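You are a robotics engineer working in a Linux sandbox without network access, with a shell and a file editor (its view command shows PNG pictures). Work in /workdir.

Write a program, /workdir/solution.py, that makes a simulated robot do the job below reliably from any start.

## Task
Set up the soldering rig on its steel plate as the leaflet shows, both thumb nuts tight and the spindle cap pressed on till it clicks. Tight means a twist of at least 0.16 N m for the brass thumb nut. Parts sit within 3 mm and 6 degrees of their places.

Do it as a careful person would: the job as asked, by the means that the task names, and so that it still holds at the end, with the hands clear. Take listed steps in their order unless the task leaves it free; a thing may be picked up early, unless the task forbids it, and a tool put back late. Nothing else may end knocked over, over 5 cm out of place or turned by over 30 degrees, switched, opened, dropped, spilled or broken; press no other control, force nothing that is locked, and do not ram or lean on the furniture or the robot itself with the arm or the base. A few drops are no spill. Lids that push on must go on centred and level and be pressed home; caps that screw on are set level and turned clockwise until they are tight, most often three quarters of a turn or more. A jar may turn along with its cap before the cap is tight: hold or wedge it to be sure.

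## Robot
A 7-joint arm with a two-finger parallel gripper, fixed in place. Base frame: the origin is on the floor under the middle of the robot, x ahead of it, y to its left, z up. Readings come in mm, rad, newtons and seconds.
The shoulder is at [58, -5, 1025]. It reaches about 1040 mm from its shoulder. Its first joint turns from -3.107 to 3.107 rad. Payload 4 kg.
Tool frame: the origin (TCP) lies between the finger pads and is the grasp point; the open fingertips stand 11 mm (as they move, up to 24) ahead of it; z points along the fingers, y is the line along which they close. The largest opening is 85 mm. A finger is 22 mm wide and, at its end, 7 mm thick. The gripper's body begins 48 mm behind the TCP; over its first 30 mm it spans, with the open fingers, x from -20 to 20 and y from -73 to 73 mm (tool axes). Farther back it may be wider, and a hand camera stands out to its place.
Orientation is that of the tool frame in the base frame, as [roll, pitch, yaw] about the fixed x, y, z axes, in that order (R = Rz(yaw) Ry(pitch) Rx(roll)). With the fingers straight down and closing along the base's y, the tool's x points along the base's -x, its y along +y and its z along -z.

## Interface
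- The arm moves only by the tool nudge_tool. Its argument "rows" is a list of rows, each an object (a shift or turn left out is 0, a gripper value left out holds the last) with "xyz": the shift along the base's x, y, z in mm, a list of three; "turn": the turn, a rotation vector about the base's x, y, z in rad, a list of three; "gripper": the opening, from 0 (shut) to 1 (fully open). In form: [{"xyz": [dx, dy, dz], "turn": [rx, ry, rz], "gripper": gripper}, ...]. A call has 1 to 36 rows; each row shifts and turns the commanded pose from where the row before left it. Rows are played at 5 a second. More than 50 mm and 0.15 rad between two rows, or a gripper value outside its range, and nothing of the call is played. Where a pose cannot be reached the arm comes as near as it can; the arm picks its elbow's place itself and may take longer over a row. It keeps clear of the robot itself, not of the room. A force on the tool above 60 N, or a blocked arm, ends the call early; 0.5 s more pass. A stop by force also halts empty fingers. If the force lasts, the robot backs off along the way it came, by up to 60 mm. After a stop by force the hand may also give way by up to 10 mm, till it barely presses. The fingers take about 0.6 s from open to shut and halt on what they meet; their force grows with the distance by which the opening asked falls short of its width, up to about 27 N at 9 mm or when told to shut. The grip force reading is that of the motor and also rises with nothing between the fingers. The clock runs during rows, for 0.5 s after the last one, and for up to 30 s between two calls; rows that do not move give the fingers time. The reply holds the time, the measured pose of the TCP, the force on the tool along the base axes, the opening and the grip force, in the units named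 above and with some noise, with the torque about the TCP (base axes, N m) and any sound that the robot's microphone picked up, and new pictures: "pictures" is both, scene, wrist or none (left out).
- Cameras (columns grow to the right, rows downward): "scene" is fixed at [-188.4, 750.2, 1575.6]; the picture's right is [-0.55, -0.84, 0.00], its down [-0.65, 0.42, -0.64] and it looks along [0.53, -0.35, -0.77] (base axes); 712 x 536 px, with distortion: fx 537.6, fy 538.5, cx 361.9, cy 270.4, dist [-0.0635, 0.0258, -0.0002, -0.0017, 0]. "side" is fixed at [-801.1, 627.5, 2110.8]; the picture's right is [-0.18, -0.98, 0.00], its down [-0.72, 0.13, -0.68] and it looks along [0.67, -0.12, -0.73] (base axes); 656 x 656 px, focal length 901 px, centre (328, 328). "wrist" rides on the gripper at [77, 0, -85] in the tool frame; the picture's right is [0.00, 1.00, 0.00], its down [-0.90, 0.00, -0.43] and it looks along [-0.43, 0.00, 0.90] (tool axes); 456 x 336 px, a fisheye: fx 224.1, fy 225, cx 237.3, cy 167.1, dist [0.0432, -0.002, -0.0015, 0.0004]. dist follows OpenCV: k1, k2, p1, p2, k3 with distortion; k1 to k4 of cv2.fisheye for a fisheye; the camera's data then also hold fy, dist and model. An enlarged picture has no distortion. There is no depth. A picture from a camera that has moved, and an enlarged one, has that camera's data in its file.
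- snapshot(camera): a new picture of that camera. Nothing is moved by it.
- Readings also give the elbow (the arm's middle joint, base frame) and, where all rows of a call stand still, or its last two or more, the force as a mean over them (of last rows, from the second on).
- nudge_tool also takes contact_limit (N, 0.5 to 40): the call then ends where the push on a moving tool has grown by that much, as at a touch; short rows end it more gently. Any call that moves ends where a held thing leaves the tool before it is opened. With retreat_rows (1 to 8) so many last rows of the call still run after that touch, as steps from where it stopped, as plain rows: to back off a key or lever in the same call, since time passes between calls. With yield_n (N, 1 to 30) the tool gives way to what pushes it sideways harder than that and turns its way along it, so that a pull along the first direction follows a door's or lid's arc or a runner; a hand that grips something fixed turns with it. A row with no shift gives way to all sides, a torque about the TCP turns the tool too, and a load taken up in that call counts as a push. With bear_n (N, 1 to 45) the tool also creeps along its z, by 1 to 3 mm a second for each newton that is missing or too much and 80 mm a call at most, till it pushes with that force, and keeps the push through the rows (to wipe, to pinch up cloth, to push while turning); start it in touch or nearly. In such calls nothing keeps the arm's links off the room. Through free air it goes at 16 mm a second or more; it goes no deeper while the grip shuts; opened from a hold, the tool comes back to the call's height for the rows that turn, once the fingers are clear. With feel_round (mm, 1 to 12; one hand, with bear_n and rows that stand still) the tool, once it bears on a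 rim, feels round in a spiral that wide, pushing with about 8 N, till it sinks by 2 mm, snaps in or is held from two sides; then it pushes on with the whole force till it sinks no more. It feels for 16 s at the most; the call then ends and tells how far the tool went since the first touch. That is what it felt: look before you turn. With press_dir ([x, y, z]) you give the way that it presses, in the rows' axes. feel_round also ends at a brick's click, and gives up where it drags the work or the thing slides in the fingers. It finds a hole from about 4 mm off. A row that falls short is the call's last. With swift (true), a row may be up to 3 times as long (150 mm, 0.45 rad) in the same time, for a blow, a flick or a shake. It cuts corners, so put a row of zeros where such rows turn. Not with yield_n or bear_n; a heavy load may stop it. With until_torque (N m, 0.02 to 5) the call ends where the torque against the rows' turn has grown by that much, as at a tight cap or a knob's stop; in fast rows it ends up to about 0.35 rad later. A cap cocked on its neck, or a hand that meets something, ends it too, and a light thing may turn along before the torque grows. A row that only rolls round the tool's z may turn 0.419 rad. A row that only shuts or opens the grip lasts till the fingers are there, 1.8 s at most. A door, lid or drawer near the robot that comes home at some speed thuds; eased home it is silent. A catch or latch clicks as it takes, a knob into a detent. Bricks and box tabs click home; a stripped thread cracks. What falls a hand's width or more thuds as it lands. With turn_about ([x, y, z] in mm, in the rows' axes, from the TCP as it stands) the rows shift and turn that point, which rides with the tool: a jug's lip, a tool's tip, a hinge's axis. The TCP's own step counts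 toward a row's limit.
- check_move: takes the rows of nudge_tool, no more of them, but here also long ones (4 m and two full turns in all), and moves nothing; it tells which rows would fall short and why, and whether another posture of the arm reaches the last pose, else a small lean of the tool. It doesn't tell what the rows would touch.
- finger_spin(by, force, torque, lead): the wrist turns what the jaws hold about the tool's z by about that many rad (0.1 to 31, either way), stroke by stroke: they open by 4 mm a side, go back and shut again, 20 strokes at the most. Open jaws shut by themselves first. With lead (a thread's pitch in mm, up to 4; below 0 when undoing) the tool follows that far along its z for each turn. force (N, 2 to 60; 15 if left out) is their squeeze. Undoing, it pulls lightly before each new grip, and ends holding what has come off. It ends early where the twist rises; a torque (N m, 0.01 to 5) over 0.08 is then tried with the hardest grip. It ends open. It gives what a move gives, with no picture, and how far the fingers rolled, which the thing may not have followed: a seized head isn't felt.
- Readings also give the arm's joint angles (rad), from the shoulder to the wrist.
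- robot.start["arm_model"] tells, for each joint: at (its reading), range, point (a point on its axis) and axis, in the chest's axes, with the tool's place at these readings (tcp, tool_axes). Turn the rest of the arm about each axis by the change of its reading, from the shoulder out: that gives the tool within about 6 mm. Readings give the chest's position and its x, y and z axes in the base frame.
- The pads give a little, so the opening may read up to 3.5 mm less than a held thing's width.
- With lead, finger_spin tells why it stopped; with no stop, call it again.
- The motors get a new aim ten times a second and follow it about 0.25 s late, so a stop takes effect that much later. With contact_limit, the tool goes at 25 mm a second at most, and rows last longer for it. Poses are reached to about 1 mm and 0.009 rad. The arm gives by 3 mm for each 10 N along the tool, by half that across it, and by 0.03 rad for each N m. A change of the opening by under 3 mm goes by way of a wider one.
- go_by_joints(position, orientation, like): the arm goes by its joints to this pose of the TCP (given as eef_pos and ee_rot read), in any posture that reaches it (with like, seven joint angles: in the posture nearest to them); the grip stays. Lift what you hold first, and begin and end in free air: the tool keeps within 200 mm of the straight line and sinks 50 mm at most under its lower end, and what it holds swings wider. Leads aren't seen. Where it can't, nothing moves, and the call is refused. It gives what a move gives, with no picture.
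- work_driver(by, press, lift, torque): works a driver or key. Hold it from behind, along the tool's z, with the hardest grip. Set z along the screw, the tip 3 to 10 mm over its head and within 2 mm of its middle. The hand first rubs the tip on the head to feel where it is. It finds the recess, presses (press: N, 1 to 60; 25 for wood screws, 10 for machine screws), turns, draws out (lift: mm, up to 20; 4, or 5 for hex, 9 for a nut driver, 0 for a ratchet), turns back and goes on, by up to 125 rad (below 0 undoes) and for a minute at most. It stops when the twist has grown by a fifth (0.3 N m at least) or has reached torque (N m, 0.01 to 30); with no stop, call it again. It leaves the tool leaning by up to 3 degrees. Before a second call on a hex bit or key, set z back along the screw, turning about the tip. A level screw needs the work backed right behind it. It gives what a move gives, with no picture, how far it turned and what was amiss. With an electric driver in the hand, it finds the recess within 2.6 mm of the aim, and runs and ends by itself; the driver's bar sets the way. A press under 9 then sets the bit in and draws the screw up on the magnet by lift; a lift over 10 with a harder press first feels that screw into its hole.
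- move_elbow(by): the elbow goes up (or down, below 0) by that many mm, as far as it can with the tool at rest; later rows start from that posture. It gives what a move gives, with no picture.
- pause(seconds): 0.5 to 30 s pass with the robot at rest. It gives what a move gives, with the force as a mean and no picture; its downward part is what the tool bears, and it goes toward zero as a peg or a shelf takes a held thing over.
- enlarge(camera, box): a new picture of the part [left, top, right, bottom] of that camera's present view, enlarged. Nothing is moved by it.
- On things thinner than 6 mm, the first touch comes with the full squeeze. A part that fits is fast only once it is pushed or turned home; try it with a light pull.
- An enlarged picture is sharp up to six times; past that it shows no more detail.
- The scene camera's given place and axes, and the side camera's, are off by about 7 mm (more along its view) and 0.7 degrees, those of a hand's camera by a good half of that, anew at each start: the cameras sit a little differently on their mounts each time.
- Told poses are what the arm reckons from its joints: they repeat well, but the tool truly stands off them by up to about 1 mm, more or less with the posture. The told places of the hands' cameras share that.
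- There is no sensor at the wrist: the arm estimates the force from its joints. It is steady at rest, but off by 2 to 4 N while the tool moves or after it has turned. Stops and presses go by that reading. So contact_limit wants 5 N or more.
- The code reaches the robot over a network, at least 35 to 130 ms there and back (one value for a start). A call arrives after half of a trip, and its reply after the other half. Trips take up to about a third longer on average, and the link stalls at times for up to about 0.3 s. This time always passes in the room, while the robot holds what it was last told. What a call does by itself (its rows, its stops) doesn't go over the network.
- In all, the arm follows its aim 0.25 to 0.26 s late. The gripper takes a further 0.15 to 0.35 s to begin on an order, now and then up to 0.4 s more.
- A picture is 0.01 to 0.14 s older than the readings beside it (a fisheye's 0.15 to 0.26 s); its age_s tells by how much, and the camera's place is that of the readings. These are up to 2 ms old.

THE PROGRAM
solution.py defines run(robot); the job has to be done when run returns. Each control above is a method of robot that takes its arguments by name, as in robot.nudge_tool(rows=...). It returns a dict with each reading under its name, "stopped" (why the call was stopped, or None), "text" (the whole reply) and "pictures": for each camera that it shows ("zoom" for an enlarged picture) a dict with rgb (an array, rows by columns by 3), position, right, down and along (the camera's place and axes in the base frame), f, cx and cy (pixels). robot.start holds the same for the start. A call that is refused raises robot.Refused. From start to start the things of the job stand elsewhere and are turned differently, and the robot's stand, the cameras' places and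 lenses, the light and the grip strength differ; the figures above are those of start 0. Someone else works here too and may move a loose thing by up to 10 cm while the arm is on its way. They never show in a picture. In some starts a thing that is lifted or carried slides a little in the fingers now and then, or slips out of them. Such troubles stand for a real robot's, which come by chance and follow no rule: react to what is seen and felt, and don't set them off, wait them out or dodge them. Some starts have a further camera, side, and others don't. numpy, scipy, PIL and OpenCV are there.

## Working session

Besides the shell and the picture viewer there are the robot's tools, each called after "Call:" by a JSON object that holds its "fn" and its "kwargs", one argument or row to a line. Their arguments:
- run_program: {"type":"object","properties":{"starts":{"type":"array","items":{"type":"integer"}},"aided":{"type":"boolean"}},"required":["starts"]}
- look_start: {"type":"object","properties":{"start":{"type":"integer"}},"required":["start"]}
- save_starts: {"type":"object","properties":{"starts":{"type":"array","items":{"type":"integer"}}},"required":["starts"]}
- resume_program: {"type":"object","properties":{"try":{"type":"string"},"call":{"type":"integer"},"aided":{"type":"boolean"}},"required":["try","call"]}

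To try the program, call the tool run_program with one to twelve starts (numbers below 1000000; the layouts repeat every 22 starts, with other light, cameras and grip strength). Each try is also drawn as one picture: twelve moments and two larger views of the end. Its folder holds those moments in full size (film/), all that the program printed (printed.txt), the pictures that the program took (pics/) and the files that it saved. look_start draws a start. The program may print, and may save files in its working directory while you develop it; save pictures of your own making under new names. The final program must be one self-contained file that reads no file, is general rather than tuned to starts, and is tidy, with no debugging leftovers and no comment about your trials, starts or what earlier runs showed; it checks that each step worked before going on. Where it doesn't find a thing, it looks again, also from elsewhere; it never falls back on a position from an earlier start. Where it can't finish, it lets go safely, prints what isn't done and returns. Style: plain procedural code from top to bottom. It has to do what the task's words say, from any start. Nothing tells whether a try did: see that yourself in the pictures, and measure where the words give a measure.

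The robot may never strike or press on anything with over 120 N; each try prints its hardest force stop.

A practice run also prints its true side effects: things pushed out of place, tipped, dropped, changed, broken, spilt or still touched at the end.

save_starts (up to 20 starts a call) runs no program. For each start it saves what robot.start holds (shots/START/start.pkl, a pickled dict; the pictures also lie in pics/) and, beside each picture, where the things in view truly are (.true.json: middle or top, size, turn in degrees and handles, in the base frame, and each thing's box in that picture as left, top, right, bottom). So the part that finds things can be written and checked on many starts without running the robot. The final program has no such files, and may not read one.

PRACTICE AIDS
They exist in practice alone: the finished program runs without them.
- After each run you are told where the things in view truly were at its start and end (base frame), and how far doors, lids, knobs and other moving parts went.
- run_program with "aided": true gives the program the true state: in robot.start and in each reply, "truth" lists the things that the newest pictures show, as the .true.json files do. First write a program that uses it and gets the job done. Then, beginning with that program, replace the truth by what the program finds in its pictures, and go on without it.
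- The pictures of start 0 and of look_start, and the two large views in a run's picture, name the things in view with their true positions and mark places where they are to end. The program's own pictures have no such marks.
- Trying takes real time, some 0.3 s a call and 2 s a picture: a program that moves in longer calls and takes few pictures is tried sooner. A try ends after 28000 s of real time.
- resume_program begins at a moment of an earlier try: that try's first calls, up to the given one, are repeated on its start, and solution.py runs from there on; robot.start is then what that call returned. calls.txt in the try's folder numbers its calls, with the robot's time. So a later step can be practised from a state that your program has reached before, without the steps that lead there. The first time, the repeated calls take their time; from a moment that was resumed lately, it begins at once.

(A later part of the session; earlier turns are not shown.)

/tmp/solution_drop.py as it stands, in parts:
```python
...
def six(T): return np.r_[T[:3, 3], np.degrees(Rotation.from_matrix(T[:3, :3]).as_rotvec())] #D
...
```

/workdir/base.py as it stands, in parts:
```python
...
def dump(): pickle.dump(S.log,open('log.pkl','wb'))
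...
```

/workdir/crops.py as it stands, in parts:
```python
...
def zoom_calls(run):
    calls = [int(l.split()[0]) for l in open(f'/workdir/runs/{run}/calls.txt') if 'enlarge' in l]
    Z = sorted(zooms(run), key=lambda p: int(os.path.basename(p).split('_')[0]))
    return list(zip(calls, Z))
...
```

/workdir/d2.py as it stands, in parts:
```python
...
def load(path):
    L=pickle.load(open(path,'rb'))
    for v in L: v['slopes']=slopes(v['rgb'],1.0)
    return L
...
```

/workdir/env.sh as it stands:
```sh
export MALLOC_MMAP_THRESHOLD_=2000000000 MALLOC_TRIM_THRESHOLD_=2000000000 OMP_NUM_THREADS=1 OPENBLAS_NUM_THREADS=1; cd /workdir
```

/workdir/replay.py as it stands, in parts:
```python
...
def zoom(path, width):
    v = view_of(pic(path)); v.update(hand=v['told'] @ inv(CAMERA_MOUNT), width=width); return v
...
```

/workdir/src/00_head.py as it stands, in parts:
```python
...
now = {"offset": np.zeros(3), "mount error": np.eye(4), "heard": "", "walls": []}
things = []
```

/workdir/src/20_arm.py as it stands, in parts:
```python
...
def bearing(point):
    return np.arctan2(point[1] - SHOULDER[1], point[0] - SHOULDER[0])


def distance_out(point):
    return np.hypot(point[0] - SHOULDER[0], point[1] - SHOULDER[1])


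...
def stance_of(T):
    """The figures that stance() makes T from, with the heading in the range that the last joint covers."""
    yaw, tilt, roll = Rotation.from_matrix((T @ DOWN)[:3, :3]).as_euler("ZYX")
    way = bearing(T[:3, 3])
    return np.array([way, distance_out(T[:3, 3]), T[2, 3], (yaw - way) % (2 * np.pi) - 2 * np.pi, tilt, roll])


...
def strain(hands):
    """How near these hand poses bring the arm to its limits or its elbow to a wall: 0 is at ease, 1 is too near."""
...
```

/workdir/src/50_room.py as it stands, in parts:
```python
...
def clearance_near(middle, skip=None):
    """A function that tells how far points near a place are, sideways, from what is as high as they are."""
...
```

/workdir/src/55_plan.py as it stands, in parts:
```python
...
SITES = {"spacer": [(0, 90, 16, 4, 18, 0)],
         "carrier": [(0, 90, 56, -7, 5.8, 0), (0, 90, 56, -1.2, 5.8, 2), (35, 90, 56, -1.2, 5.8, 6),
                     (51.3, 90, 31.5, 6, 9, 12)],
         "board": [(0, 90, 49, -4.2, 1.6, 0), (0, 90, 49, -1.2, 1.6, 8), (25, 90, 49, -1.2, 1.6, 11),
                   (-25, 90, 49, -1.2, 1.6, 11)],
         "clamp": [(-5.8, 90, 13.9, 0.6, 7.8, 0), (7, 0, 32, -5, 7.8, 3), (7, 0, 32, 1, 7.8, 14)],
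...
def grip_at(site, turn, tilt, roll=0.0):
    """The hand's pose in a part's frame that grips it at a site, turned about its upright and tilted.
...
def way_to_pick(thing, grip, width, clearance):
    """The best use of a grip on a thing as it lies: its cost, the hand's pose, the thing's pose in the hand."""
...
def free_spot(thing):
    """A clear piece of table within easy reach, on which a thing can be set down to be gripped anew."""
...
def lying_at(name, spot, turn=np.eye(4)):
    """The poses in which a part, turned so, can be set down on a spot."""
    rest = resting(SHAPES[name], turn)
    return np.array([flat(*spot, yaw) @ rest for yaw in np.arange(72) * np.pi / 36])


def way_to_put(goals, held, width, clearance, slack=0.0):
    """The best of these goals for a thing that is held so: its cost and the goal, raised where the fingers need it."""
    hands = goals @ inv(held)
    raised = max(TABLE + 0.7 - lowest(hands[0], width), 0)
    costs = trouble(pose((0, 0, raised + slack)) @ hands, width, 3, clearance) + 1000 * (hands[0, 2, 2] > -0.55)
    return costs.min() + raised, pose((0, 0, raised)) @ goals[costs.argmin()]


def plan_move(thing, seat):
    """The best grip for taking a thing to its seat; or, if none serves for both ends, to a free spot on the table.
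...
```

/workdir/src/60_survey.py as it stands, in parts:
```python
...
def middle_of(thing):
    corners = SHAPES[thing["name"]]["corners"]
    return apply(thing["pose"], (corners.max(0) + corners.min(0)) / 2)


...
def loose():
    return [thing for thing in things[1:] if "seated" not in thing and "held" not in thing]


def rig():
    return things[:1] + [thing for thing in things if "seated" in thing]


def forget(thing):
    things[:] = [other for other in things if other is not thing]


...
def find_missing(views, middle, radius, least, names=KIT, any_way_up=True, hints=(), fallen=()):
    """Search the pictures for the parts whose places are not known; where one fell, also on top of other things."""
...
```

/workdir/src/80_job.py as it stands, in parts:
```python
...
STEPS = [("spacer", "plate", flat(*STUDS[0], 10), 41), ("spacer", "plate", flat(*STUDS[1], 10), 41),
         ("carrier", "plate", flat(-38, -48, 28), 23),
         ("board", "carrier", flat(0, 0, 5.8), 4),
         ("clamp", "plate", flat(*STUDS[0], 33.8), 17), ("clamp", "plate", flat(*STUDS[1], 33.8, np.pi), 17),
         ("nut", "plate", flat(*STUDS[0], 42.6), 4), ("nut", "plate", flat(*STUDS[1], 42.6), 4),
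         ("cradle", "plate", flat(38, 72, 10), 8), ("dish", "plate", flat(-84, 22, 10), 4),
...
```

View /tmp/m.png

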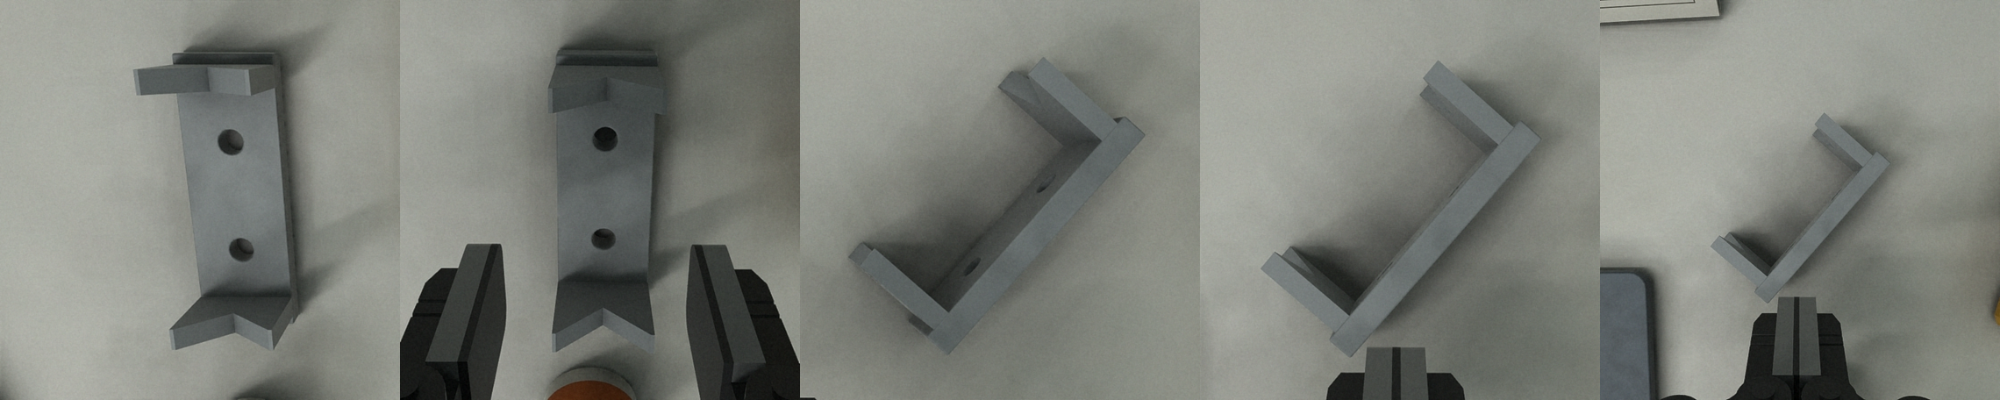

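```bash
cd /workdir; . ./env.sh; cat > d61.py <<'EOF'
from replay import *
from crops import zoom_calls
run='033_start20'
n_,t_=pickle.load(open('/tmp/s20.pkl','rb')); now.clear(); now.update(n_); things[:]=t_
Z=dict(zoom_calls(run))
plate=things[0]
for name,base,seat,_ in STEPS[:8]:
    t=[t for t in loose() if t['name']==name][0]; b=[t for t in rig() if t['name']==base][0]
    t.update(pose=b['pose']@seat, seated=True)
forget([t for t in things if t['name']=='cradle'][0])
V=[zoom(Z[k],0) for k in (326,330)]
now['hand']=V[1]['hand']; now['width']=0
find_missing(V, np.array([630,438,740.]), 60, 0.1, ['cradle'])
c=things[-1]; print(c['name'], six(c['pose']), c['score'], middle_of(c)); print(c['pose'])
pickle.dump((dict(now), list(things)), open('/tmp/s20b.pkl','wb'))
seat=plate['pose']@STEPS[8][2]
t=time.time(); p=plan_move(c,seat); print({k:v for k,v in p.items() if k not in ('hand','held','goal')}, time.time()-t)
print('spot', free_spot(c), distance_out(free_spot(c)), 'cradle', distance_out(middle_of(c)), bearing(middle_of(c)))
at=clearance_near(c['pose'][:3,3],c); spot=free_spot(c); ag=clearance_near(spot,c)
for site in SITES['cradle']:
  for turn in (0,np.pi):
    for tilt in np.radians([-55,-50,-45,-40,-35,35,40,45,50,55]):
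        pk=way_to_pick(c,grip_at(site,turn,tilt),site[2],at)
        if np.isfinite(pk['cost']):
            more,_=way_to_put(lying_at('cradle',spot),pk['held'],site[2],ag)
            print(site, round(turn), round(np.degrees(tilt)), round(pk['cost'],1), round(more,1), 'strain', strain(pk['hand'][None]).round(2), np.r_[np.degrees(stance_of(pk['hand'])[[0,3,4,5]])].round())
EOF
python3 d61.py
```

```text
[0] found cradle [629.26 419.2  751.68] 91.03 0.24 0.17 Traceback (most recent call last):
  File "/workdir/d61.py", line 14, in <module>
    c=things[-1]; print(c['name'], six(c['pose']), c['score'], middle_of(c)); print(c['pose'])
                                   ~~~^^^^^^^^^^^
  File "/workdir/d2.py", line 26, in six
    def six(x): return pose(x[:3],x[3:6])
                       ~~~~^^^^^^^^^^^^^^
  File "/workdir/src/10_geom.py", line 6, in pose
    T[:3, :3] = cv2.Rodrigues(np.array(turn, float))[0]
                ~~~~~~~~~~~~~^^^^^^^^^^^^^^^^^^^^^^^
cv2.error: OpenCV(4.12.0) /io/opencv/modules/calib3d/src/calibration_base.cpp:131: error: (-2:Unspecified error) in function 'void cv::Rodrigues(cv::InputArray, cv::OutputArray, cv::OutputArray)'
> Input matrix must be 1x3 or 3x1 for a rotation vector, or 3x3 for a rotation matrix:
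>     '((srcSz == Size(3, 1) || srcSz == Size(1, 3)) && srccn == 1) || (srcSz == Size(1, 1) && srccn == 3) || (srcSz == Size(3, 3) && srccn == 1)'
> where
>     'srcSz' is [4 x 1]
```

```bash
cd /workdir; . ./env.sh; sed -i "s/six(c\['pose'\]), //" d61.py; python3 d61.py
```

```text
[0] found cradle [629.26 419.2  751.68] 91.03 0.24 0.17 
cradle 0.24211263682600517 [630.17 436.87 751.37]
[[ -1.     0.     0.05 629.26]
 [  0.05   0.02   1.   419.2 ]
 [  0.     1.    -0.02 751.68]
 [  0.     0.     0.     1.  ]]
{'cost': np.float64(1501.160727950893), 'width': 6.1, 'gap': 6, 'direct': True} 1.2367496490478516
spot [472.22 307.37 740.  ] 518.8053818174473 cradle 722.930085003035 0.6576065760203269
(0, 0, 80, 0.8, 7.8, 3) 0 -55 1463.3 129.7 strain [4.49] [  38. -310.   36.    0.]
(0, 0, 80, 0.8, 7.8, 3) 0 -50 1655.1 129.7 strain [4.96] [  38. -311.   41.    0.]
(0, 0, 80, 0.8, 7.8, 3) 0 -45 1860.5 129.7 strain [5.42] [  38. -311.   46.    0.]
(0, 0, 80, 0.8, 7.8, 3) 0 -40 2118.1 129.7 strain [5.86] [  38. -311.   51.    0.]
(0, 0, 80, 0.8, 7.8, 3) 0 -35 2287.9 0.0 strain [6.27] [  38. -311.   56.    0.]
(0, 0, 80, 0.8, 7.8, 3) 0 35 2287.9 0.1 strain [6.27] [  38. -131.  -56.   -0.]
(0, 0, 80, 0.8, 7.8, 3) 0 40 2118.1 0.3 strain [5.86] [  38. -131.  -51.   -0.]
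(0, 0, 80, 0.8, 7.8, 3) 0 45 1939.0 0.5 strain [5.42] [  38. -131.  -46.   -0.]
(0, 0, 80, 0.8, 7.8, 3) 0 50 1766.8 17.3 strain [4.96] [  38. -131.  -41.   -0.]
(0, 0, 80, 0.8, 7.8, 3) 0 55 1593.0 33.4 strain [4.49] [  38. -130.  -36.   -0.]
(0, 0, 80, 0.8, 7.8, 3) 3 -55 1463.3 129.7 strain [4.49] [  38. -310.   36.    0.]
(0, 0, 80, 0.8, 7.8, 3) 3 -50 1655.1 129.7 strain [4.96] [  38. -311.   41.    0.]
(0, 0, 80, 0.8, 7.8, 3) 3 -45 1860.5 129.7 strain [5.42] [  38. -311.   46.    0.]
(0, 0, 80, 0.8, 7.8, 3) 3 -40 2118.1 129.7 strain [5.86] [  38. -311.   51.    0.]
(0, 0, 80, 0.8, 7.8, 3) 3 -35 2287.9 0.0 strain [6.27] [  38. -311.   56.    0.]
(0, 0, 80, 0.8, 7.8, 3) 3 35 2287.9 0.1 strain [6.27] [  38. -131.  -56.   -0.]
(0, 0, 80, 0.8, 7.8, 3) 3 40 2118.1 0.3 strain [5.86] [  38. -131.  -51.   -0.]
(0, 0, 80, 0.8, 7.8, 3) 3 45 1939.0 0.5 strain [5.42] [  38. -131.  -46.   -0.]
(0, 0, 80, 0.8, 7.8, 3) 3 50 1766.8 17.3 strain [4.96] [  38. -131.  -41.   -0.]
(0, 0, 80, 0.8, 7.8, 3) 3 55 1593.0 33.4 strain [4.49] [  38. -130.  -36.   -0.]
(34.15, 0, 6.1, 9.5, 30, 10) 0 -55 1358.4 129.7 strain [4.22] [  40. -313.   36.    0.]
(34.15, 0, 6.1, 9.5, 30, 10) 0 -50 1545.8 129.7 strain [4.73] [  40. -313.   41.    0.]
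(34.15, 0, 6.1, 9.5, 30, 10) 0 -45 1726.7 0.0 strain [5.21] [  40. -313.   46.    0.]
(34.15, 0, 6.1, 9.5, 30, 10) 0 -40 1939.6 0.0 strain [5.67] [  41. -313.   51.    0.]
(34.15, 0, 6.1, 9.5, 30, 10) 0 -35 2220.6 0.0 strain [6.1] [  41. -313.   56.    0.]
(34.15, 0, 6.1, 9.5, 30, 10) 0 35 2683.5 0.2 strain [7.22] [  37. -130.  -56.   -0.]
(34.15, 0, 6.1, 9.5, 30, 10) 0 40 2511.6 0.4 strain [6.81] [  37. -130.  -51.   -0.]
(34.15, 0, 6.1, 9.5, 30, 10) 0 45 2330.3 0.6 strain [6.37] [  37. -130.  -46.   -0.]
(34.15, 0, 6.1, 9.5, 30, 10) 0 50 2158.7 0.8 strain [5.91] [  37. -130.  -41.   -0.]
(34.15, 0, 6.1, 9.5, 30, 10) 0 55 1980.3 11.1 strain [5.43] [  37. -130.  -36.   -0.]
(34.15, 0, 6.1, 9.5, 30, 10) 3 -55 1877.2 129.7 strain [5.43] [  37. -310.   36.    0.]
(34.15, 0, 6.1, 9.5, 30, 10) 3 -50 2158.7 129.7 strain [5.91] [  37. -310.   41.    0.]
(34.15, 0, 6.1, 9.5, 30, 10) 3 -45 2330.3 0.0 strain [6.37] [  37. -310.   46.    0.]
(34.15, 0, 6.1, 9.5, 30, 10) 3 -40 2511.6 0.0 strain [6.81] [  37. -310.   51.    0.]
(34.15, 0, 6.1, 9.5, 30, 10) 3 -35 2683.5 0.0 strain [7.22] [  37. -310.   56.    0.]
(34.15, 0, 6.1, 9.5, 30, 10) 3 35 2220.6 0.0 strain [6.1] [  41. -133.  -56.   -0.]
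(34.15, 0, 6.1, 9.5, 30, 10) 3 40 2042.0 0.1 strain [5.67] [  41. -133.  -51.   -0.]
(34.15, 0, 6.1, 9.5, 30, 10) 3 45 1853.3 0.2 strain [5.21] [  40. -133.  -46.   -0.]
(34.15, 0, 6.1, 9.5, 30, 10) 3 50 1674.3 0.2 strain [4.73] [  40. -133.  -41.   -0.]
(34.15, 0, 6.1, 9.5, 30, 10) 3 55 1488.1 0.2 strain [4.22] [  40. -133.  -36.   -0.]
```

```bash
cd /workdir; . ./env.sh; cat x_drop2.py; grep -l "Not done" runs/031_*/printed.txt; for r in $(grep -l "Not done" runs/031_*/printed.txt); do echo "== $r"; grep -v "found\|STATE\|   +" $r | tail -42 | cut -c1-170; done
```

```text
# development only: let parts go in mid-carry to exercise the recovery code
_play = play
def play(robot, rows, rest=0, **options):
    held = [t for t in things if "held" in t]
    far = sum(norm(r.get("xyz", [0, 0, 0])[:2]) for r in rows)
    if DEBUG.get("drop") and held and far > 40 and not options:
        DEBUG["drop"] = False
        k = int(DEBUG["rng"].integers(0, max(len(rows) - 1, 1)))
        rows = [dict(r) for r in rows[:min(k + 4, 36)]]; k = min(k, len(rows) - 1)
        rows[k]["gripper"] = float(min((held[0]["width"] + 12) / 85, 1))
        _play(robot, rows, rest=3)
        say("  DROPPED", held[0]["name"], k, now["hand"][:3, 3], corners_of(held[0])[:, 2].min() - TABLE)
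        _play(robot, straight(now["hand"], moved(now["hand"], (0, 0, 40))), rest=1)
        _play(robot, [dict(gripper=0)], rest=1)
        return False
    return _play(robot, rows, rest, **options)
NEEDS = dict(carrier="spacer", board="carrier", clamp="board", nut="clamp", sponge="dish", spool="spindle", cap="spool", iron="cradle")
def run(robot):
    robot = Counting(robot)
    note(robot.start)
    rng = DEBUG["rng"] = np.random.default_rng(int(abs(robot.start["pictures"]["scene"]["position"]).sum() * 100) + SALT)
    failed = []
    try:
        get_bearings(robot); take_stock(robot); save_state("survey")
        for k, step in enumerate(STEPS):
            if NEEDS.get(step[0]) in failed or step[0] in failed:
                failed.append(step[0]); continue
            DEBUG["drop"] = rng.random() < ODDS.get(step[0], 0.13)
            if not do_step(robot, *step):
                failed.append(step[0]); say("FAILED", step[0])
                if any("held" in t for t in things): stand_clear(robot)
                KIT.remove(step[0]) if step[0] in missing() else None
            save_state(k)
        stand_clear(robot)
    except Exception:
        import traceback; print(traceback.format_exc())
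    print("ALL DONE" if not failed else f"Not done {failed}", time.process_time())
    print(" " * 2500)
SALT = 2
ODDS = dict(spacer=0.12, clamp=0.1, nut=0.1, board=0.3, carrier=0.5)
runs/031_start34/printed.txt
runs/031_start41/printed.txt
runs/031_start48/printed.txt
== runs/031_start34/printed.txt
[1990]   aslant 0.37 0.19 [-5.19  4.64 -2.29] [6.11 9.03 0.  ]
[1990] cap cost 0.35 True gap 6 pick [-206.31    5.     -0.  ] place [-292.05    5.01    0.02]
[1998]   two views [ 0. -0. -0.] [ 0.25 -0.13  0.17] z -0.63 0.54
[1998]   near view [ 0.33 -0.08  0.17] 0.49 [0.85 0.46] 
[2000]   down [ 0.35 -0.1  -0.13  0.07 -0.42  0.29] [ 0.2 -1.   0.4]
[2001]   gripped 17.5 18 [-0.06 -0.56  0.34  0.01 -0.3   0.18] [-0.2 -0.8  0.5]
[2004]   as gripped 0.0 
[2004]   up or down 0.8 0.74 [-0.45 -0.16 -0.93]
[2004]   in hand [-0.1   0.05  0.01] 0.5 0.8 
[2009]   as gripped 0.0 
[2009]   up or down 0.81 0.75 [-0.35  0.37 -0.93]
[2009]   in hand [-0.01  0.12 -0.13] 0.36 0.81 
[2010]   rig [-0.21  0.17  0.33] [ 0.   -0.01 -0.08] 0.65 TRUE d=[-1.3 -0.2 -1.2] tilt=0/0
[2012]   aim [-0.39 -0.58  7.6 ] [ 0.3 -0.3 -0.4]
[2013]   lowered [ 0.31 -0.18 -2.1 ] [ 0.9 -0.5  0.4]
[2014]    > nudge_tool stopped in row 15: the force on the tool changed by as much as was ask
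[2014]   pressed 827.58 [-2.3  1.   0.6] snap
[2017]   rig [ 0.13 -0.16 -0.49] [-0.02  0.01 -0.02] 0.68 TRUE d=[-1.4 -0.  -0.8] tilt=0/0
[2018]   up or down 0.81 0.28 [-0.1   0.09 11.47]
[2018]   placed [-0.08  0.1  -0.27] [ 0.08 -0.03 -0.  ] 0.39 [0.77 0.43] 
[2018]   aslant 0.39 0.39 [-0.15  0.13 -0.5 ] [-0.18 -0.18 -0.  ]
[2018] iron cost 0.29 True gap 6 pick [-235.56   -0.     -0.  ] place [-111.02   -0.02   -0.04]
[2025]   ends [np.float64(0.44), np.float64(0.26)] 
[2025]   two views [ 0.    0.   -0.36] [0.33 0.56 0.3 ] z -1.11 0.42
[2025]   near view [0.26 0.62 0.31] 0.4 [0.73 0.57] TRUE d=[-0.8 -1.   0.6] tilt=0/0
[2027]   down [-0.23 -0.73 -0.24 -0.09 -0.23 -0.  ] [-0.8 -0.6 -1.4]
[2028]   gripped 18.7 19 [-0.31 -0.67 -0.24 -0.09 -0.23 -0.  ] [-0.7 -0.9 -1.1]
[2031]   as gripped 0.0 TRUE d=[-0.6 -0.9  0.6] tilt=1/0
[2031]   up or down 0.74 0.63 [ 0.11 -0.08 -1.55]
[2031]   in hand [-0.32  0.04 -0.07] -0.24 0.74 TRUE d=[-0.4 -1.   0.6] tilt=1/0
[2037]   as gripped 0.0 TRUE d=[-0.6 -0.8  1.4] tilt=1/0
[2037]   up or down 0.73 0.56 [-0.05  0.08 -1.53]
[2037]   in hand [-0.19  0.   -0.15] -0.14 0.73 TRUE d=[-0.5 -0.9  1.3] tilt=1/0
[2038]   rig [ 0.68  0.3  -0.11] [ 0.04 -0.02 -0.1 ] 0.71 TRUE d=[-2.1 -0.3 -0.6] tilt=0/0
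[2040]   aim [ 0.15 -0.05 14.19] [-0.6 -1.8 -3. ]
[2041]   lowered [-0.15 -0.25 -0.31] [-0.4  0.7  0.8]
[2044]   rig [-0.41 -0.14  0.53] [ 0.    0.01 -0.06] 0.65 TRUE d=[-1.7 -0.2 -1.2] tilt=0/0
[2045]   up or down 0.74 0.46 [-0.1  -0.01  4.  ]
[2045]   placed [ 0.26 -0.2  -0.22] [ 0.03 -0.02 -0.08] 0.32 [0.7 0.4] TRUE d=[ 0.1 -1.2 -0. ] tilt=0/0
[2045]   aslant 0.32 0.33 [ 0.22 -0.18 -0.58] [-0.32 -0.58 -0.01]
Not done ['sponge'] 1106.084425557
                                                                                                                                                                          
== runs/031_start41/printed.txt
[857]   ends [np.float64(0.36), np.float64(0.37)] FLIPPED
[857]   two views [ -0.     0.   179.95] [-48.81 -50.75  -0.24] z -0.03 0.38
[857]   near view [-48.79 -50.74  -0.24] 0.31 [0.66 0.5 ] TRUE d=[51.2 50.9 -0.5] tilt=0/0
[857] iron cost 0.0 True gap 6 pick [-170.79   -0.      0.  ] place [-287.8    -0.05   -0.01]
[864]   ends [np.float64(0.3), np.float64(0.49)] FLIPPED
[864]   two views [ -0.    -0.   179.98] [48.82 50.64 -0.19] z -0.21 0.47
[864]   near view [48.64 50.56 -0.19] 0.44 [0.78 0.53] TRUE d=[ 1.8 -0.4 -0.3] tilt=0/0
[864] iron cost 0.0 True gap 6 pick [-171.03    0.     -0.  ] place [-107.8     0.05    0.01]
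[871]   ends [np.float64(0.35), np.float64(0.36)] FLIPPED
[871]   two views [ -0.    -0.   179.92] [-48.76 -50.5    0.12] z -0.1 0.37
[871]   near view [-48.84 -50.53   0.12] 0.31 [0.67 0.49] TRUE d=[51.4 50.9 -0.4] tilt=0/0
[871] iron cost 0.0 True gap 6 pick [-170.82   -0.      0.  ] place [-287.8    -0.05   -0.01]
[878]   ends [np.float64(0.29), np.float64(0.48)] FLIPPED
[878]   two views [ -0.    -0.   179.99] [48.99 50.74  0.37] z 0.27 0.46
[878]   near view [48.85 50.76  0.37] 0.45 [0.77 0.56] TRUE d=[ 1.8 -0.6 -0.8] tilt=0/0
[878] iron cost 0.0 True gap 6 pick [-171.05    0.     -0.  ] place [-107.8     0.05    0.01]
[885]   ends [np.float64(0.35), np.float64(0.37)] FLIPPED
[885]   two views [ -0.     0.   179.93] [-48.68 -50.8   -0.32] z -0.05 0.39
[885]   near view [-48.57 -50.69  -0.32] 0.3 [0.65 0.5 ] TRUE d=[51.1 50.8 -0.4] tilt=0/0
[885] iron cost 0.0 True gap 6 pick [-170.81   -0.      0.  ] place [-287.8    -0.05   -0.01]
[892]   ends [np.float64(0.3), np.float64(0.5)] FLIPPED
[892]   two views [ -0.    -0.   179.99] [48.82 50.48 -0.03] z -0.08 0.48
[892]   near view [48.74 50.5  -0.04] 0.46 [0.79 0.56] TRUE d=[ 1.6 -0.4 -0.4] tilt=0/0
[892] iron cost 0.0 True gap 6 pick [-171.03    0.     -0.  ] place [-107.8     0.05    0.01]
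[899]   ends [np.float64(0.34), np.float64(0.36)] FLIPPED
[899]   two views [ -0.    -0.   179.92] [-48.87 -50.47   0.22] z 0.13 0.37
[899]   near view [-48.86 -50.39   0.22] 0.31 [0.66 0.49] TRUE d=[51.2 50.7 -0.6] tilt=0/0
[899] iron cost 0.0 True gap 6 pick [-170.82   -0.      0.  ] place [-287.8    -0.05   -0.01]
[906]   ends [np.float64(0.27), np.float64(0.45)] FLIPPED
[906]   two views [ -0.    -0.   179.97] [48.9  50.59  0.6 ] z 0.72 0.46
[906]   near view [48.82 50.65  0.59] 0.4 [0.73 0.55] TRUE d=[ 1.7 -0.7 -1.2] tilt=0/0
[906] iron cost 0.0 True gap 6 pick [-171.07    0.     -0.  ] place [-107.8     0.05    0.01]
[913]   ends [np.float64(0.35), np.float64(0.36)] FLIPPED
[913]   two views [  0.     0.   179.95] [-48.66 -50.69  -0.51] z 0.21 0.38
[913]   near view [-48.6  -50.67  -0.51] 0.3 [0.66 0.49] TRUE d=[51.  50.7 -0.7] tilt=0/0
[913] iron cost 0.0 True gap 6 pick [-170.82   -0.      0.  ] place [-287.8    -0.05   -0.01]
[920]   ends [np.float64(0.31), np.float64(0.52)] FLIPPED
[920]   two views [   0.      0.   -179.99] [48.57 50.38 -0.73] z -0.52 0.49
[920]   near view [48.56 50.4  -0.73] 0.48 [0.8  0.55] TRUE d=[ 1.7 -0.4  0. ] tilt=0/0
[920] FAILED iron
Not done ['iron'] 691.391477715
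                                                                                                                                                                          
== runs/031_start48/printed.txt
[865]   aslant 0.48 0.48 [-0.01  0.01  0.07] [-0.03 -0.03  0.  ]
[865] cap cost 0.0 True gap 6 pick [-275.36    0.      0.  ] place [-92.03  -0.01   0.02]
[873]   two views [-0.  0. -0.] [-1.47  0.11 -0.29] z -0.8 0.6
[873]   near view [-1.45  0.13 -0.27] 0.5 [0.84 0.51] 
[875]   down [ 0.09 -0.81 -0.69 -0.32 -0.23 -0.18] [-1.5 -0.3 -1. ]
[876]   gripped 17.5 18 [ 0.13 -0.68 -0.69 -0.32 -0.23 -0.18] [-0.8 -0.2 -1.7]
[879]   as gripped 0.0 
[879]   up or down 0.82 0.75 [-0.25  0.51 -0.83]
[879]   in hand [-0.02  0.07 -0.11] 0.12 0.82 
[885]   as gripped 0.0 
[885]   up or down 0.85 0.79 [ 0.4  -0.44 -0.86]
[885]   in hand [-0.07  0.05 -0.04] -0.09 0.85 
[886]   rig [-0.07  0.17  0.5 ] [ 0.02  0.01 -0.17] 0.66 TRUE d=[ 0.9 -0.8 -1.4] tilt=0/0
[888]   aim [0.12 0.11 7.2 ] [ 0.   1.6 -2.5]
[889]   lowered [-0.08 -0.49 -1.8 ] [ 0.9  1.3 -0.2]
[890]    > nudge_tool stopped in row 13: the force on the tool changed by as much as was ask
[890]   pressed 828.27 [ 0.4 -0.6  0.3] snap
[893]   rig [ 0.07  0.37 -0.4 ] [ 0.03 -0.03 -0.28] 0.68 TRUE d=[ 0.9 -1.1 -1. ] tilt=0/0
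[894]   up or down 0.83 0.25 [ 1.01 -0.98  8.94]
[894]   placed [ 0.21 -0.11 -0.28] [-0.05 -0.09  0.  ] 0.34 [0.79 0.3 ] 
[894]   aslant 0.34 0.34 [ 0.16 -0.15 -0.42] [0.06 0.02 0.  ]
[894] iron cost 0.0 True gap 6 pick [-165.92   -0.      0.  ] place [-277.11    0.     -0.07]
[901]   ends [np.float64(0.43), np.float64(0.27)] 
[901]   two views [ 0.   -0.    0.21] [-1.98  0.13  1.52] z -0.25 0.42
[901]   near view [-2.06  0.23  1.52] 0.4 [0.73 0.57] TRUE d=[ 0.2 -0.3 -0.2] tilt=0/0
[903]   down [ 0.15 -0.35 -0.29 -0.21 -0.11 -0.  ] [0.3 0.8 1.5]
[904]   gripped 18.6 19 [ 0.22 -0.28 -0.29 -0.03  0.4  -0.  ] [-0.4  0.8 -0.3]
[907]   as gripped 0.0 TRUE d=[ 0.7 -0.2 -0.2] tilt=1/0
[907]   up or down 0.77 0.63 [ 0.01  0.05 -1.37]
[907]   in hand [0.04 0.03 0.06] -0.85 0.77 TRUE d=[ 0.5 -0.3 -0.1] tilt=1/0
[920]   as gripped 0.0 TRUE d=[1.3 0.2 0.4] tilt=1/0
[920]   up or down 0.74 0.6 [ 0.08 -0.07 -1.44]
[920]   in hand [0.18 0.04 0.  ] -0.56 0.74 TRUE d=[1.2 0.3 0.4] tilt=1/1
[921]   rig [-0.71 -0.83 -0.12] [-0.05  0.05 -0.  ] 0.61 TRUE d=[ 1.5 -0.3 -0.9] tilt=0/0
[923]   aim [ 0.09  0.12 14.52] [ 0.4 -0.7 -0.1]
[924]   lowered [0.29 0.42 0.22] [-1.   0.6  2.9]
[927]   rig [0.88 0.35 0.01] [-0.02 -0.01  0.18] 0.61 TRUE d=[ 0.7 -0.7 -0.9] tilt=0/0
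[928]   up or down 0.72 0.44 [-0.13 -0.15  3.9 ]
[928]   placed [-0.13 -0.31 -0.09] [-0.06 -0.01  0.46] 0.35 [0.68 0.56] TRUE d=[0.5 0.1 0.2] tilt=0/0
[928]   aslant 0.35 0.33 [ 0.14  0.37 -0.21] [ 1.1  -0.01 -0.16]
Not done ['carrier', 'board', 'clamp', 'clamp', 'nut', 'nut'] 930.384384441
                                                                                                                                                                          
```

```bash
cd /workdir; sed -n '/^def plan_move/,/^def route/p' src/55_plan.py; sed -n '/^def do_step/,$p' src/80_job.py; sed -n '/^def set_aside/,$p' src/70_handle.py
```

```text
def plan_move(thing, seat):
    """The best grip for taking a thing to its seat; or, if none serves for both ends, to a free spot on the table.

    There it is stood upright; one that lies upside down is first laid on its side.
    """
    name, best = thing["name"], dict(cost=np.inf)
    at_pick = clearance_near(thing["pose"][:3, 3], thing)
    upright, overturned = lean_of(thing["pose"]) < 0.2, lean_of(thing["pose"]) > 2 and name not in REVERSIBLE
    for detour in (0, 5):
        if detour > best["cost"] or (detour and best["cost"] < HOPELESS and (name == "board" or "set aside" in thing)):
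            break
        spot = free_spot(thing) if detour else seat[:3, 3]
        goals = lying_at(name, spot) if detour else alike(name, moved(seat, (0, 0, DROPS.get(name, 0))))
        at_goal = clearance_near(spot, thing)
        dislike_of_tilt = 0.3
        if name == "nut" and not detour:
            dislike_of_tilt = 20 if strain(goals @ grip_at(SITES[name][0], 0, 0)).min() < 1 or not upright else 1
        leaning = detour and SYMMETRY[name] and lean_of(thing["pose"]) < 0.05
        grips = [(site, turn, roll) for site in SITES[name] for turn in ((0, np.pi) if SYMMETRY[name] else (0,))
                 for roll in (rolls_at(site) if leaning else (0,))]
        for tilt, (site, turn, roll) in itertools.product(TILTS, grips):
            cost = detour + site[5] + 3 * tilt ** 2 + (tilt != 0) * dislike_of_tilt + 2 * (roll != 0)
            if cost >= best["cost"]:
                continue
            pick = way_to_pick(thing, grip_at(site, turn, tilt, roll), site[2], at_pick)
            if cost + pick["cost"] < best["cost"]:
                if overturned and detour:
                    closing, along = pick["held"][1:3, :3]
                    quarter = np.pi / 2 * closing * -np.sign(np.cross(closing, along)[2])
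                    goals = lying_at(name, spot, pose(turn=quarter))
                more, goal = way_to_put(goals, pick["held"], site[2], at_goal)
                if cost + pick["cost"] + more < best["cost"]:
                    best = dict(pick, cost=cost + pick["cost"] + more, goal=goal, direct=not detour)
    return best


def route(goal, step):
def do_step(robot, name, base_name, seat, depth):
    """Carry out one step of the leaflet, trying anew where something goes wrong. Tells whether it is done."""
    base = next(thing for thing in rig() if thing["name"] == base_name)
    if base_name == "carrier":
        base["pose"] = min(alike("carrier", base["pose"]), key=lambda T: norm(turn_between(T, things[0]["pose"])))
    searches = lifts = 0
    for _ in range(24):
        target = base["pose"] @ seat
        choice = [thing for thing in loose() if thing["name"] == name]
        if searches > 6 or lifts > 6:
            break
        if not choice or (name in missing() and searches < lifts):
            print(f"The {name} is not where it was; the table is searched.")
            searches += 1
            look_round(robot, [dict(name=name, pose=target)] if lifts else [])
            continue
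        thing = min(choice, key=lambda thing: lean_of(thing["pose"]) - 9 * (norm((thing["pose"] - target)[:2, 3]) < 20))
        if thing["disturbed"] and "checked" not in thing:
            check(robot, thing)
            continue
        if name not in ("nut", "cap") and "checked" in thing and on_seat(thing, target, 2):
            thing["seated"] = True
            return True
        before, plan = thing["pose"], plan_move(thing, target)
        if plan["cost"] > HOPELESS:
            say(name, "NO PLAN", plan["cost"], thing["pose"][:3, 3], true_error(thing)) #D
            if check(robot, thing):
                refute(thing)
            continue
        say(name, "cost", plan["cost"], plan["direct"], "gap", plan["gap"], "pick", np.degrees(stance_of(plan["hand"])[3:]), "place", np.degrees(stance_of(plan["goal"] @ inv(plan["held"]))[3:])) #D
        set_opening(robot, plan["width"] + 2 * plan["gap"])
        rise = top_of(thing) - lowest(plan["hand"], plan["width"]) + 20
        hover = moved(plan["hand"], (0, 0, rise))
        if not inspect(robot, thing, hover):
            thing["blocked"] += [hover] * (not close_to(now["hand"], hover, 6, 0.05))
            continue
        started = name in ("nut", "cap") and on_seat(thing, target, 6)
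        if not grip(robot, thing, plan, thing["pose"] @ inv(before) @ plan["hand"]):
            continue
        if started:
            if fix(robot, thing, target):
                return True
            continue
        lift(robot, rise)
        lifts += 1
        if still_held(robot, thing):
            if not plan["direct"]:
                set_aside(robot, thing, plan["goal"])
            elif mount(robot, thing, base, seat, depth):
                return True
    return False


def stand_clear(robot):
    """Put down whatever is still in the hand, and take the hand up and away."""
    for thing in things:
        if "held" in thing:
            depth = corners_of(thing)[:, 2].min() - TABLE + 2
            play(robot, straight(now["hand"], moved(now["hand"], (0, 0, -depth)), 4), contact_limit=7)
            let_go(robot, thing)
    if "room" in now:
        travel(robot, stance(now["bearing"], 520, SURVEY_HEIGHT, -np.pi / 2))


def run(robot):
    robot = Counting(robot) #D
    done = 0
    note(robot.start)
    try:
        if "RESUME" in globals(): #D
            DEBUG["calls"], n_, t_ = pickle.load(open("/workdir/runs/%s/state_%s.pkl" % RESUME, "rb")); now.update(n_); things[:] = t_ #D
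            now["room"] = now["room"].astype(float); done = RESUME[1] + 1 if RESUME[1] != "survey" else 0; note(robot.start) #D
        if "RESUME" in globals() or get_bearings(robot): #R if get_bearings(robot):
            take_stock(robot) if "RESUME" not in globals() else None #R take_stock(robot)
            save_state("survey") #D
            while done < len(STEPS) and do_step(robot, *STEPS[done]):
                print(f"Step {done + 1}: the {STEPS[done][0]} is in place.")
                save_state(done) #D
                done += 1
                if done == globals().get("LAST"): break #D
    except Exception as error:
        print("Cannot go on:", error)
        import traceback; print(traceback.format_exc()) #D
    if done < len(STEPS):
        print("Not done:", ", ".join(step[0] for step in STEPS[done:]))
    with suppress(robot.Refused):
        stand_clear(robot)
    if done == len(STEPS): print("ALL DONE", time.process_time()) #D
    print(" " * 2500) #D
def set_aside(robot, thing, goal=None):
    """Put a held thing down on a free spot of the table."""
    if goal is None:
        spot = free_spot(thing)
        turn = np.eye(4) if lean_of(thing["pose"]) < 0.2 else thing["pose"]
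        goals = lying_at(thing["name"], spot, turn)
        _, goal = way_to_put(goals, thing["held"], thing["width"], clearance_near(spot, thing))
    if carry(robot, thing, moved(goal, (0, 0, 20))):
        hand = goal @ inv(thing["held"])
        play(robot, straight(now["hand"], moved(hand, (0, 0, 8))), rest=1)
        play(robot, straight(now["hand"], moved(hand, (0, 0, -1)), 1.5), contact_limit=6)
        let_go(robot, thing)
        thing["pose"] = moved(goal, (0, 0, TABLE - apply(goal, SHAPES[thing["name"]]["corners"])[:, 2].min()))
        thing["set aside"] = True
```

```bash
cd /workdir; . ./env.sh; ls runs | grep "^03[01]\|^02[6-9]" | tr '\n' ' '; grep -c "DROPPED" runs/031_*/printed.txt; grep "DROPPED\|NO PLAN\|FAILED\|Not done" runs/031_*/printed.txt | cut -c1-200; echo; grep -n "sponge cost\|DROPPED sponge\|sponge" runs/031_start34/printed.txt | cut -c1-180 | head -60
```

```text
026_start44 026_start45 026_start51 026_start54 026_start56 026_start57 026_start58 026_start59 026_start60 026_start61 026_start62 026_start63 028_start49 028_start52 028_start53 028_start56 028_start58 028_start59 028_start60 028_start62 028_start63 029_start53 030_start53 031_start34 031_start37 031_start40 031_start41 031_start46 031_start47 031_start48 031_start50 031_start55 runs/031_start34/printed.txt:2
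runs/031_start37/printed.txt:1
runs/031_start40/printed.txt:4
runs/031_start41/printed.txt:2
runs/031_start46/printed.txt:2
runs/031_start47/printed.txt:1
runs/031_start48/printed.txt:1
runs/031_start50/printed.txt:2
runs/031_start55/printed.txt:0
runs/031_start34/printed.txt:[139]   DROPPED board 28 [358.18 483.07 829.89] 72.2
runs/031_start34/printed.txt:[482]   DROPPED dish 12 [360.9  413.06 838.29] 71.2
runs/031_start34/printed.txt:[1939] FAILED sponge
runs/031_start34/printed.txt:Not done ['sponge'] 1106.084425557
runs/031_start37/printed.txt:[190]   DROPPED spacer 1 [193.69 484.6  833.28] 64.5
runs/031_start40/printed.txt:[98]   DROPPED carrier 6 [331.15 229.47 809.29] 56.18
runs/031_start40/printed.txt:[252]   DROPPED nut 4 [307.11 399.22 830.77] 63.16
runs/031_start40/printed.txt:[392]   DROPPED dish 1 [406.32 537.29 808.09] 41.36
runs/031_start40/printed.txt:[625]   DROPPED iron 20 [534.43 356.18 847.68] 79.81
runs/031_start41/printed.txt:[101]   DROPPED carrier 35 [181.72 367.6  810.5 ] 56.72
runs/031_start41/printed.txt:[645]   DROPPED cap 0 [340.04 388.38 847.3 ] 79.83
runs/031_start41/printed.txt:[920] FAILED iron
runs/031_start41/printed.txt:Not done ['iron'] 691.391477715
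runs/031_start46/printed.txt:[98]   DROPPED carrier 27 [546.67 496.46 815.96] 61.08
runs/031_start46/printed.txt:[610]   DROPPED spindle 7 [435.26 470.72 831.74] 36.82
runs/031_start47/printed.txt:[99]   DROPPED carrier 15 [238.98 250.56 809.55] 55.81
runs/031_start48/printed.txt:[98]   DROPPED carrier 6 [265.83 360.43 810.01] 56.25
runs/031_start48/printed.txt:[676] FAILED carrier
runs/031_start48/printed.txt:Not done ['carrier', 'board', 'clamp', 'clamp', 'nut', 'nut'] 930.384384441
runs/031_start50/printed.txt:[209]   DROPPED clamp 8 [354.15 352.53 836.18] 70.33
runs/031_start50/printed.txt:[588]   DROPPED iron 1 [579.3  223.99 823.9 ] 55.87

5:[24] found sponge [106.98 686.74 740.47] 0.0 0.5 0.5 TRUE d=[0.  0.3 0.3] tilt=0/0
453:[657] sponge cost 0.22 True gap 6 pick [-315.5    0.     0. ] place [-276.82    0.02    0.02]
494:[711] sponge cost 0.0 True gap 6 pick [-304.8    0.     0. ] place [-277.2    -0.01   -0.01]
535:[764] sponge cost 0.0 True gap 6 pick [-304.8    0.     0. ] place [-277.24   -0.02   -0.01]
576:[817] sponge cost 0.0 True gap 6 pick [-304.8    0.     0. ] place [-277.25   -0.02   -0.01]
617:[870] sponge cost 0.0 True gap 6 pick [-304.8    0.     0. ] place [-277.22   -0.02   -0.01]
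658:[923] sponge cost 0.0 True gap 6 pick [-304.8    0.     0. ] place [-277.24   -0.02   -0.01]
699:[977] sponge cost 0.0 True gap 6 pick [-299.8    0.     0. ] place [-277.23   -0.01   -0.01]
740:[1030] sponge cost 0.0 True gap 6 pick [-299.8    0.     0. ] place [-277.26   -0.02   -0.  ]
781:[1083] sponge cost 0.0 True gap 6 pick [-304.8    0.     0. ] place [-277.22   -0.01   -0.01]
822:[1136] sponge cost 0.0 True gap 6 pick [-299.8    0.     0. ] place [-277.22   -0.02   -0.01]
863:[1189] sponge cost 0.0 True gap 6 pick [-304.8    0.     0. ] place [-277.2    -0.01   -0.01]
904:[1242] sponge cost 0.0 True gap 6 pick [-299.8    0.     0. ] place [-277.23   -0.01   -0.01]
945:[1295] sponge cost 0.0 True gap 6 pick [-299.8    0.     0. ] place [-277.26   -0.02   -0.  ]
986:[1348] sponge cost 0.0 True gap 6 pick [-304.8    0.     0. ] place [-277.24   -0.02   -0.01]
1027:[1401] sponge cost 0.0 True gap 6 pick [-299.8    0.     0. ] place [-277.23   -0.01   -0.01]
1068:[1456] sponge cost 0.0 True gap 6 pick [-299.8    0.     0. ] place [-277.25   -0.02   -0.01]
1109:[1510] sponge cost 0.0 True gap 6 pick [-299.8    0.     0. ] place [-277.22   -0.01   -0.01]
1150:[1563] sponge cost 0.0 True gap 6 pick [-304.8    0.     0. ] place [-277.27   -0.02   -0.01]
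1191:[1616] sponge cost 0.0 True gap 6 pick [-299.8    0.     0. ] place [-277.2    -0.01   -0.01]
1232:[1670] sponge cost 0.0 True gap 6 pick [-304.8    0.     0. ] place [-277.18   -0.01   -0.01]
1273:[1725] sponge cost 0.0 True gap 6 pick [-304.8    0.     0. ] place [-277.25   -0.01   -0.01]
1314:[1779] sponge cost 0.0 True gap 6 pick [-299.8    0.     0. ] place [-277.25   -0.02   -0.01]
1355:[1833] sponge cost 0.0 True gap 6 pick [-299.8    0.     0. ] place [-277.21   -0.02   -0.01]
1396:[1886] sponge cost 0.0 True gap 6 pick [-299.8    0.     0. ] place [-277.2    -0.01   -0.01]
1437:[1939] FAILED sponge
1520:Not done ['sponge'] 1106.084425557
```

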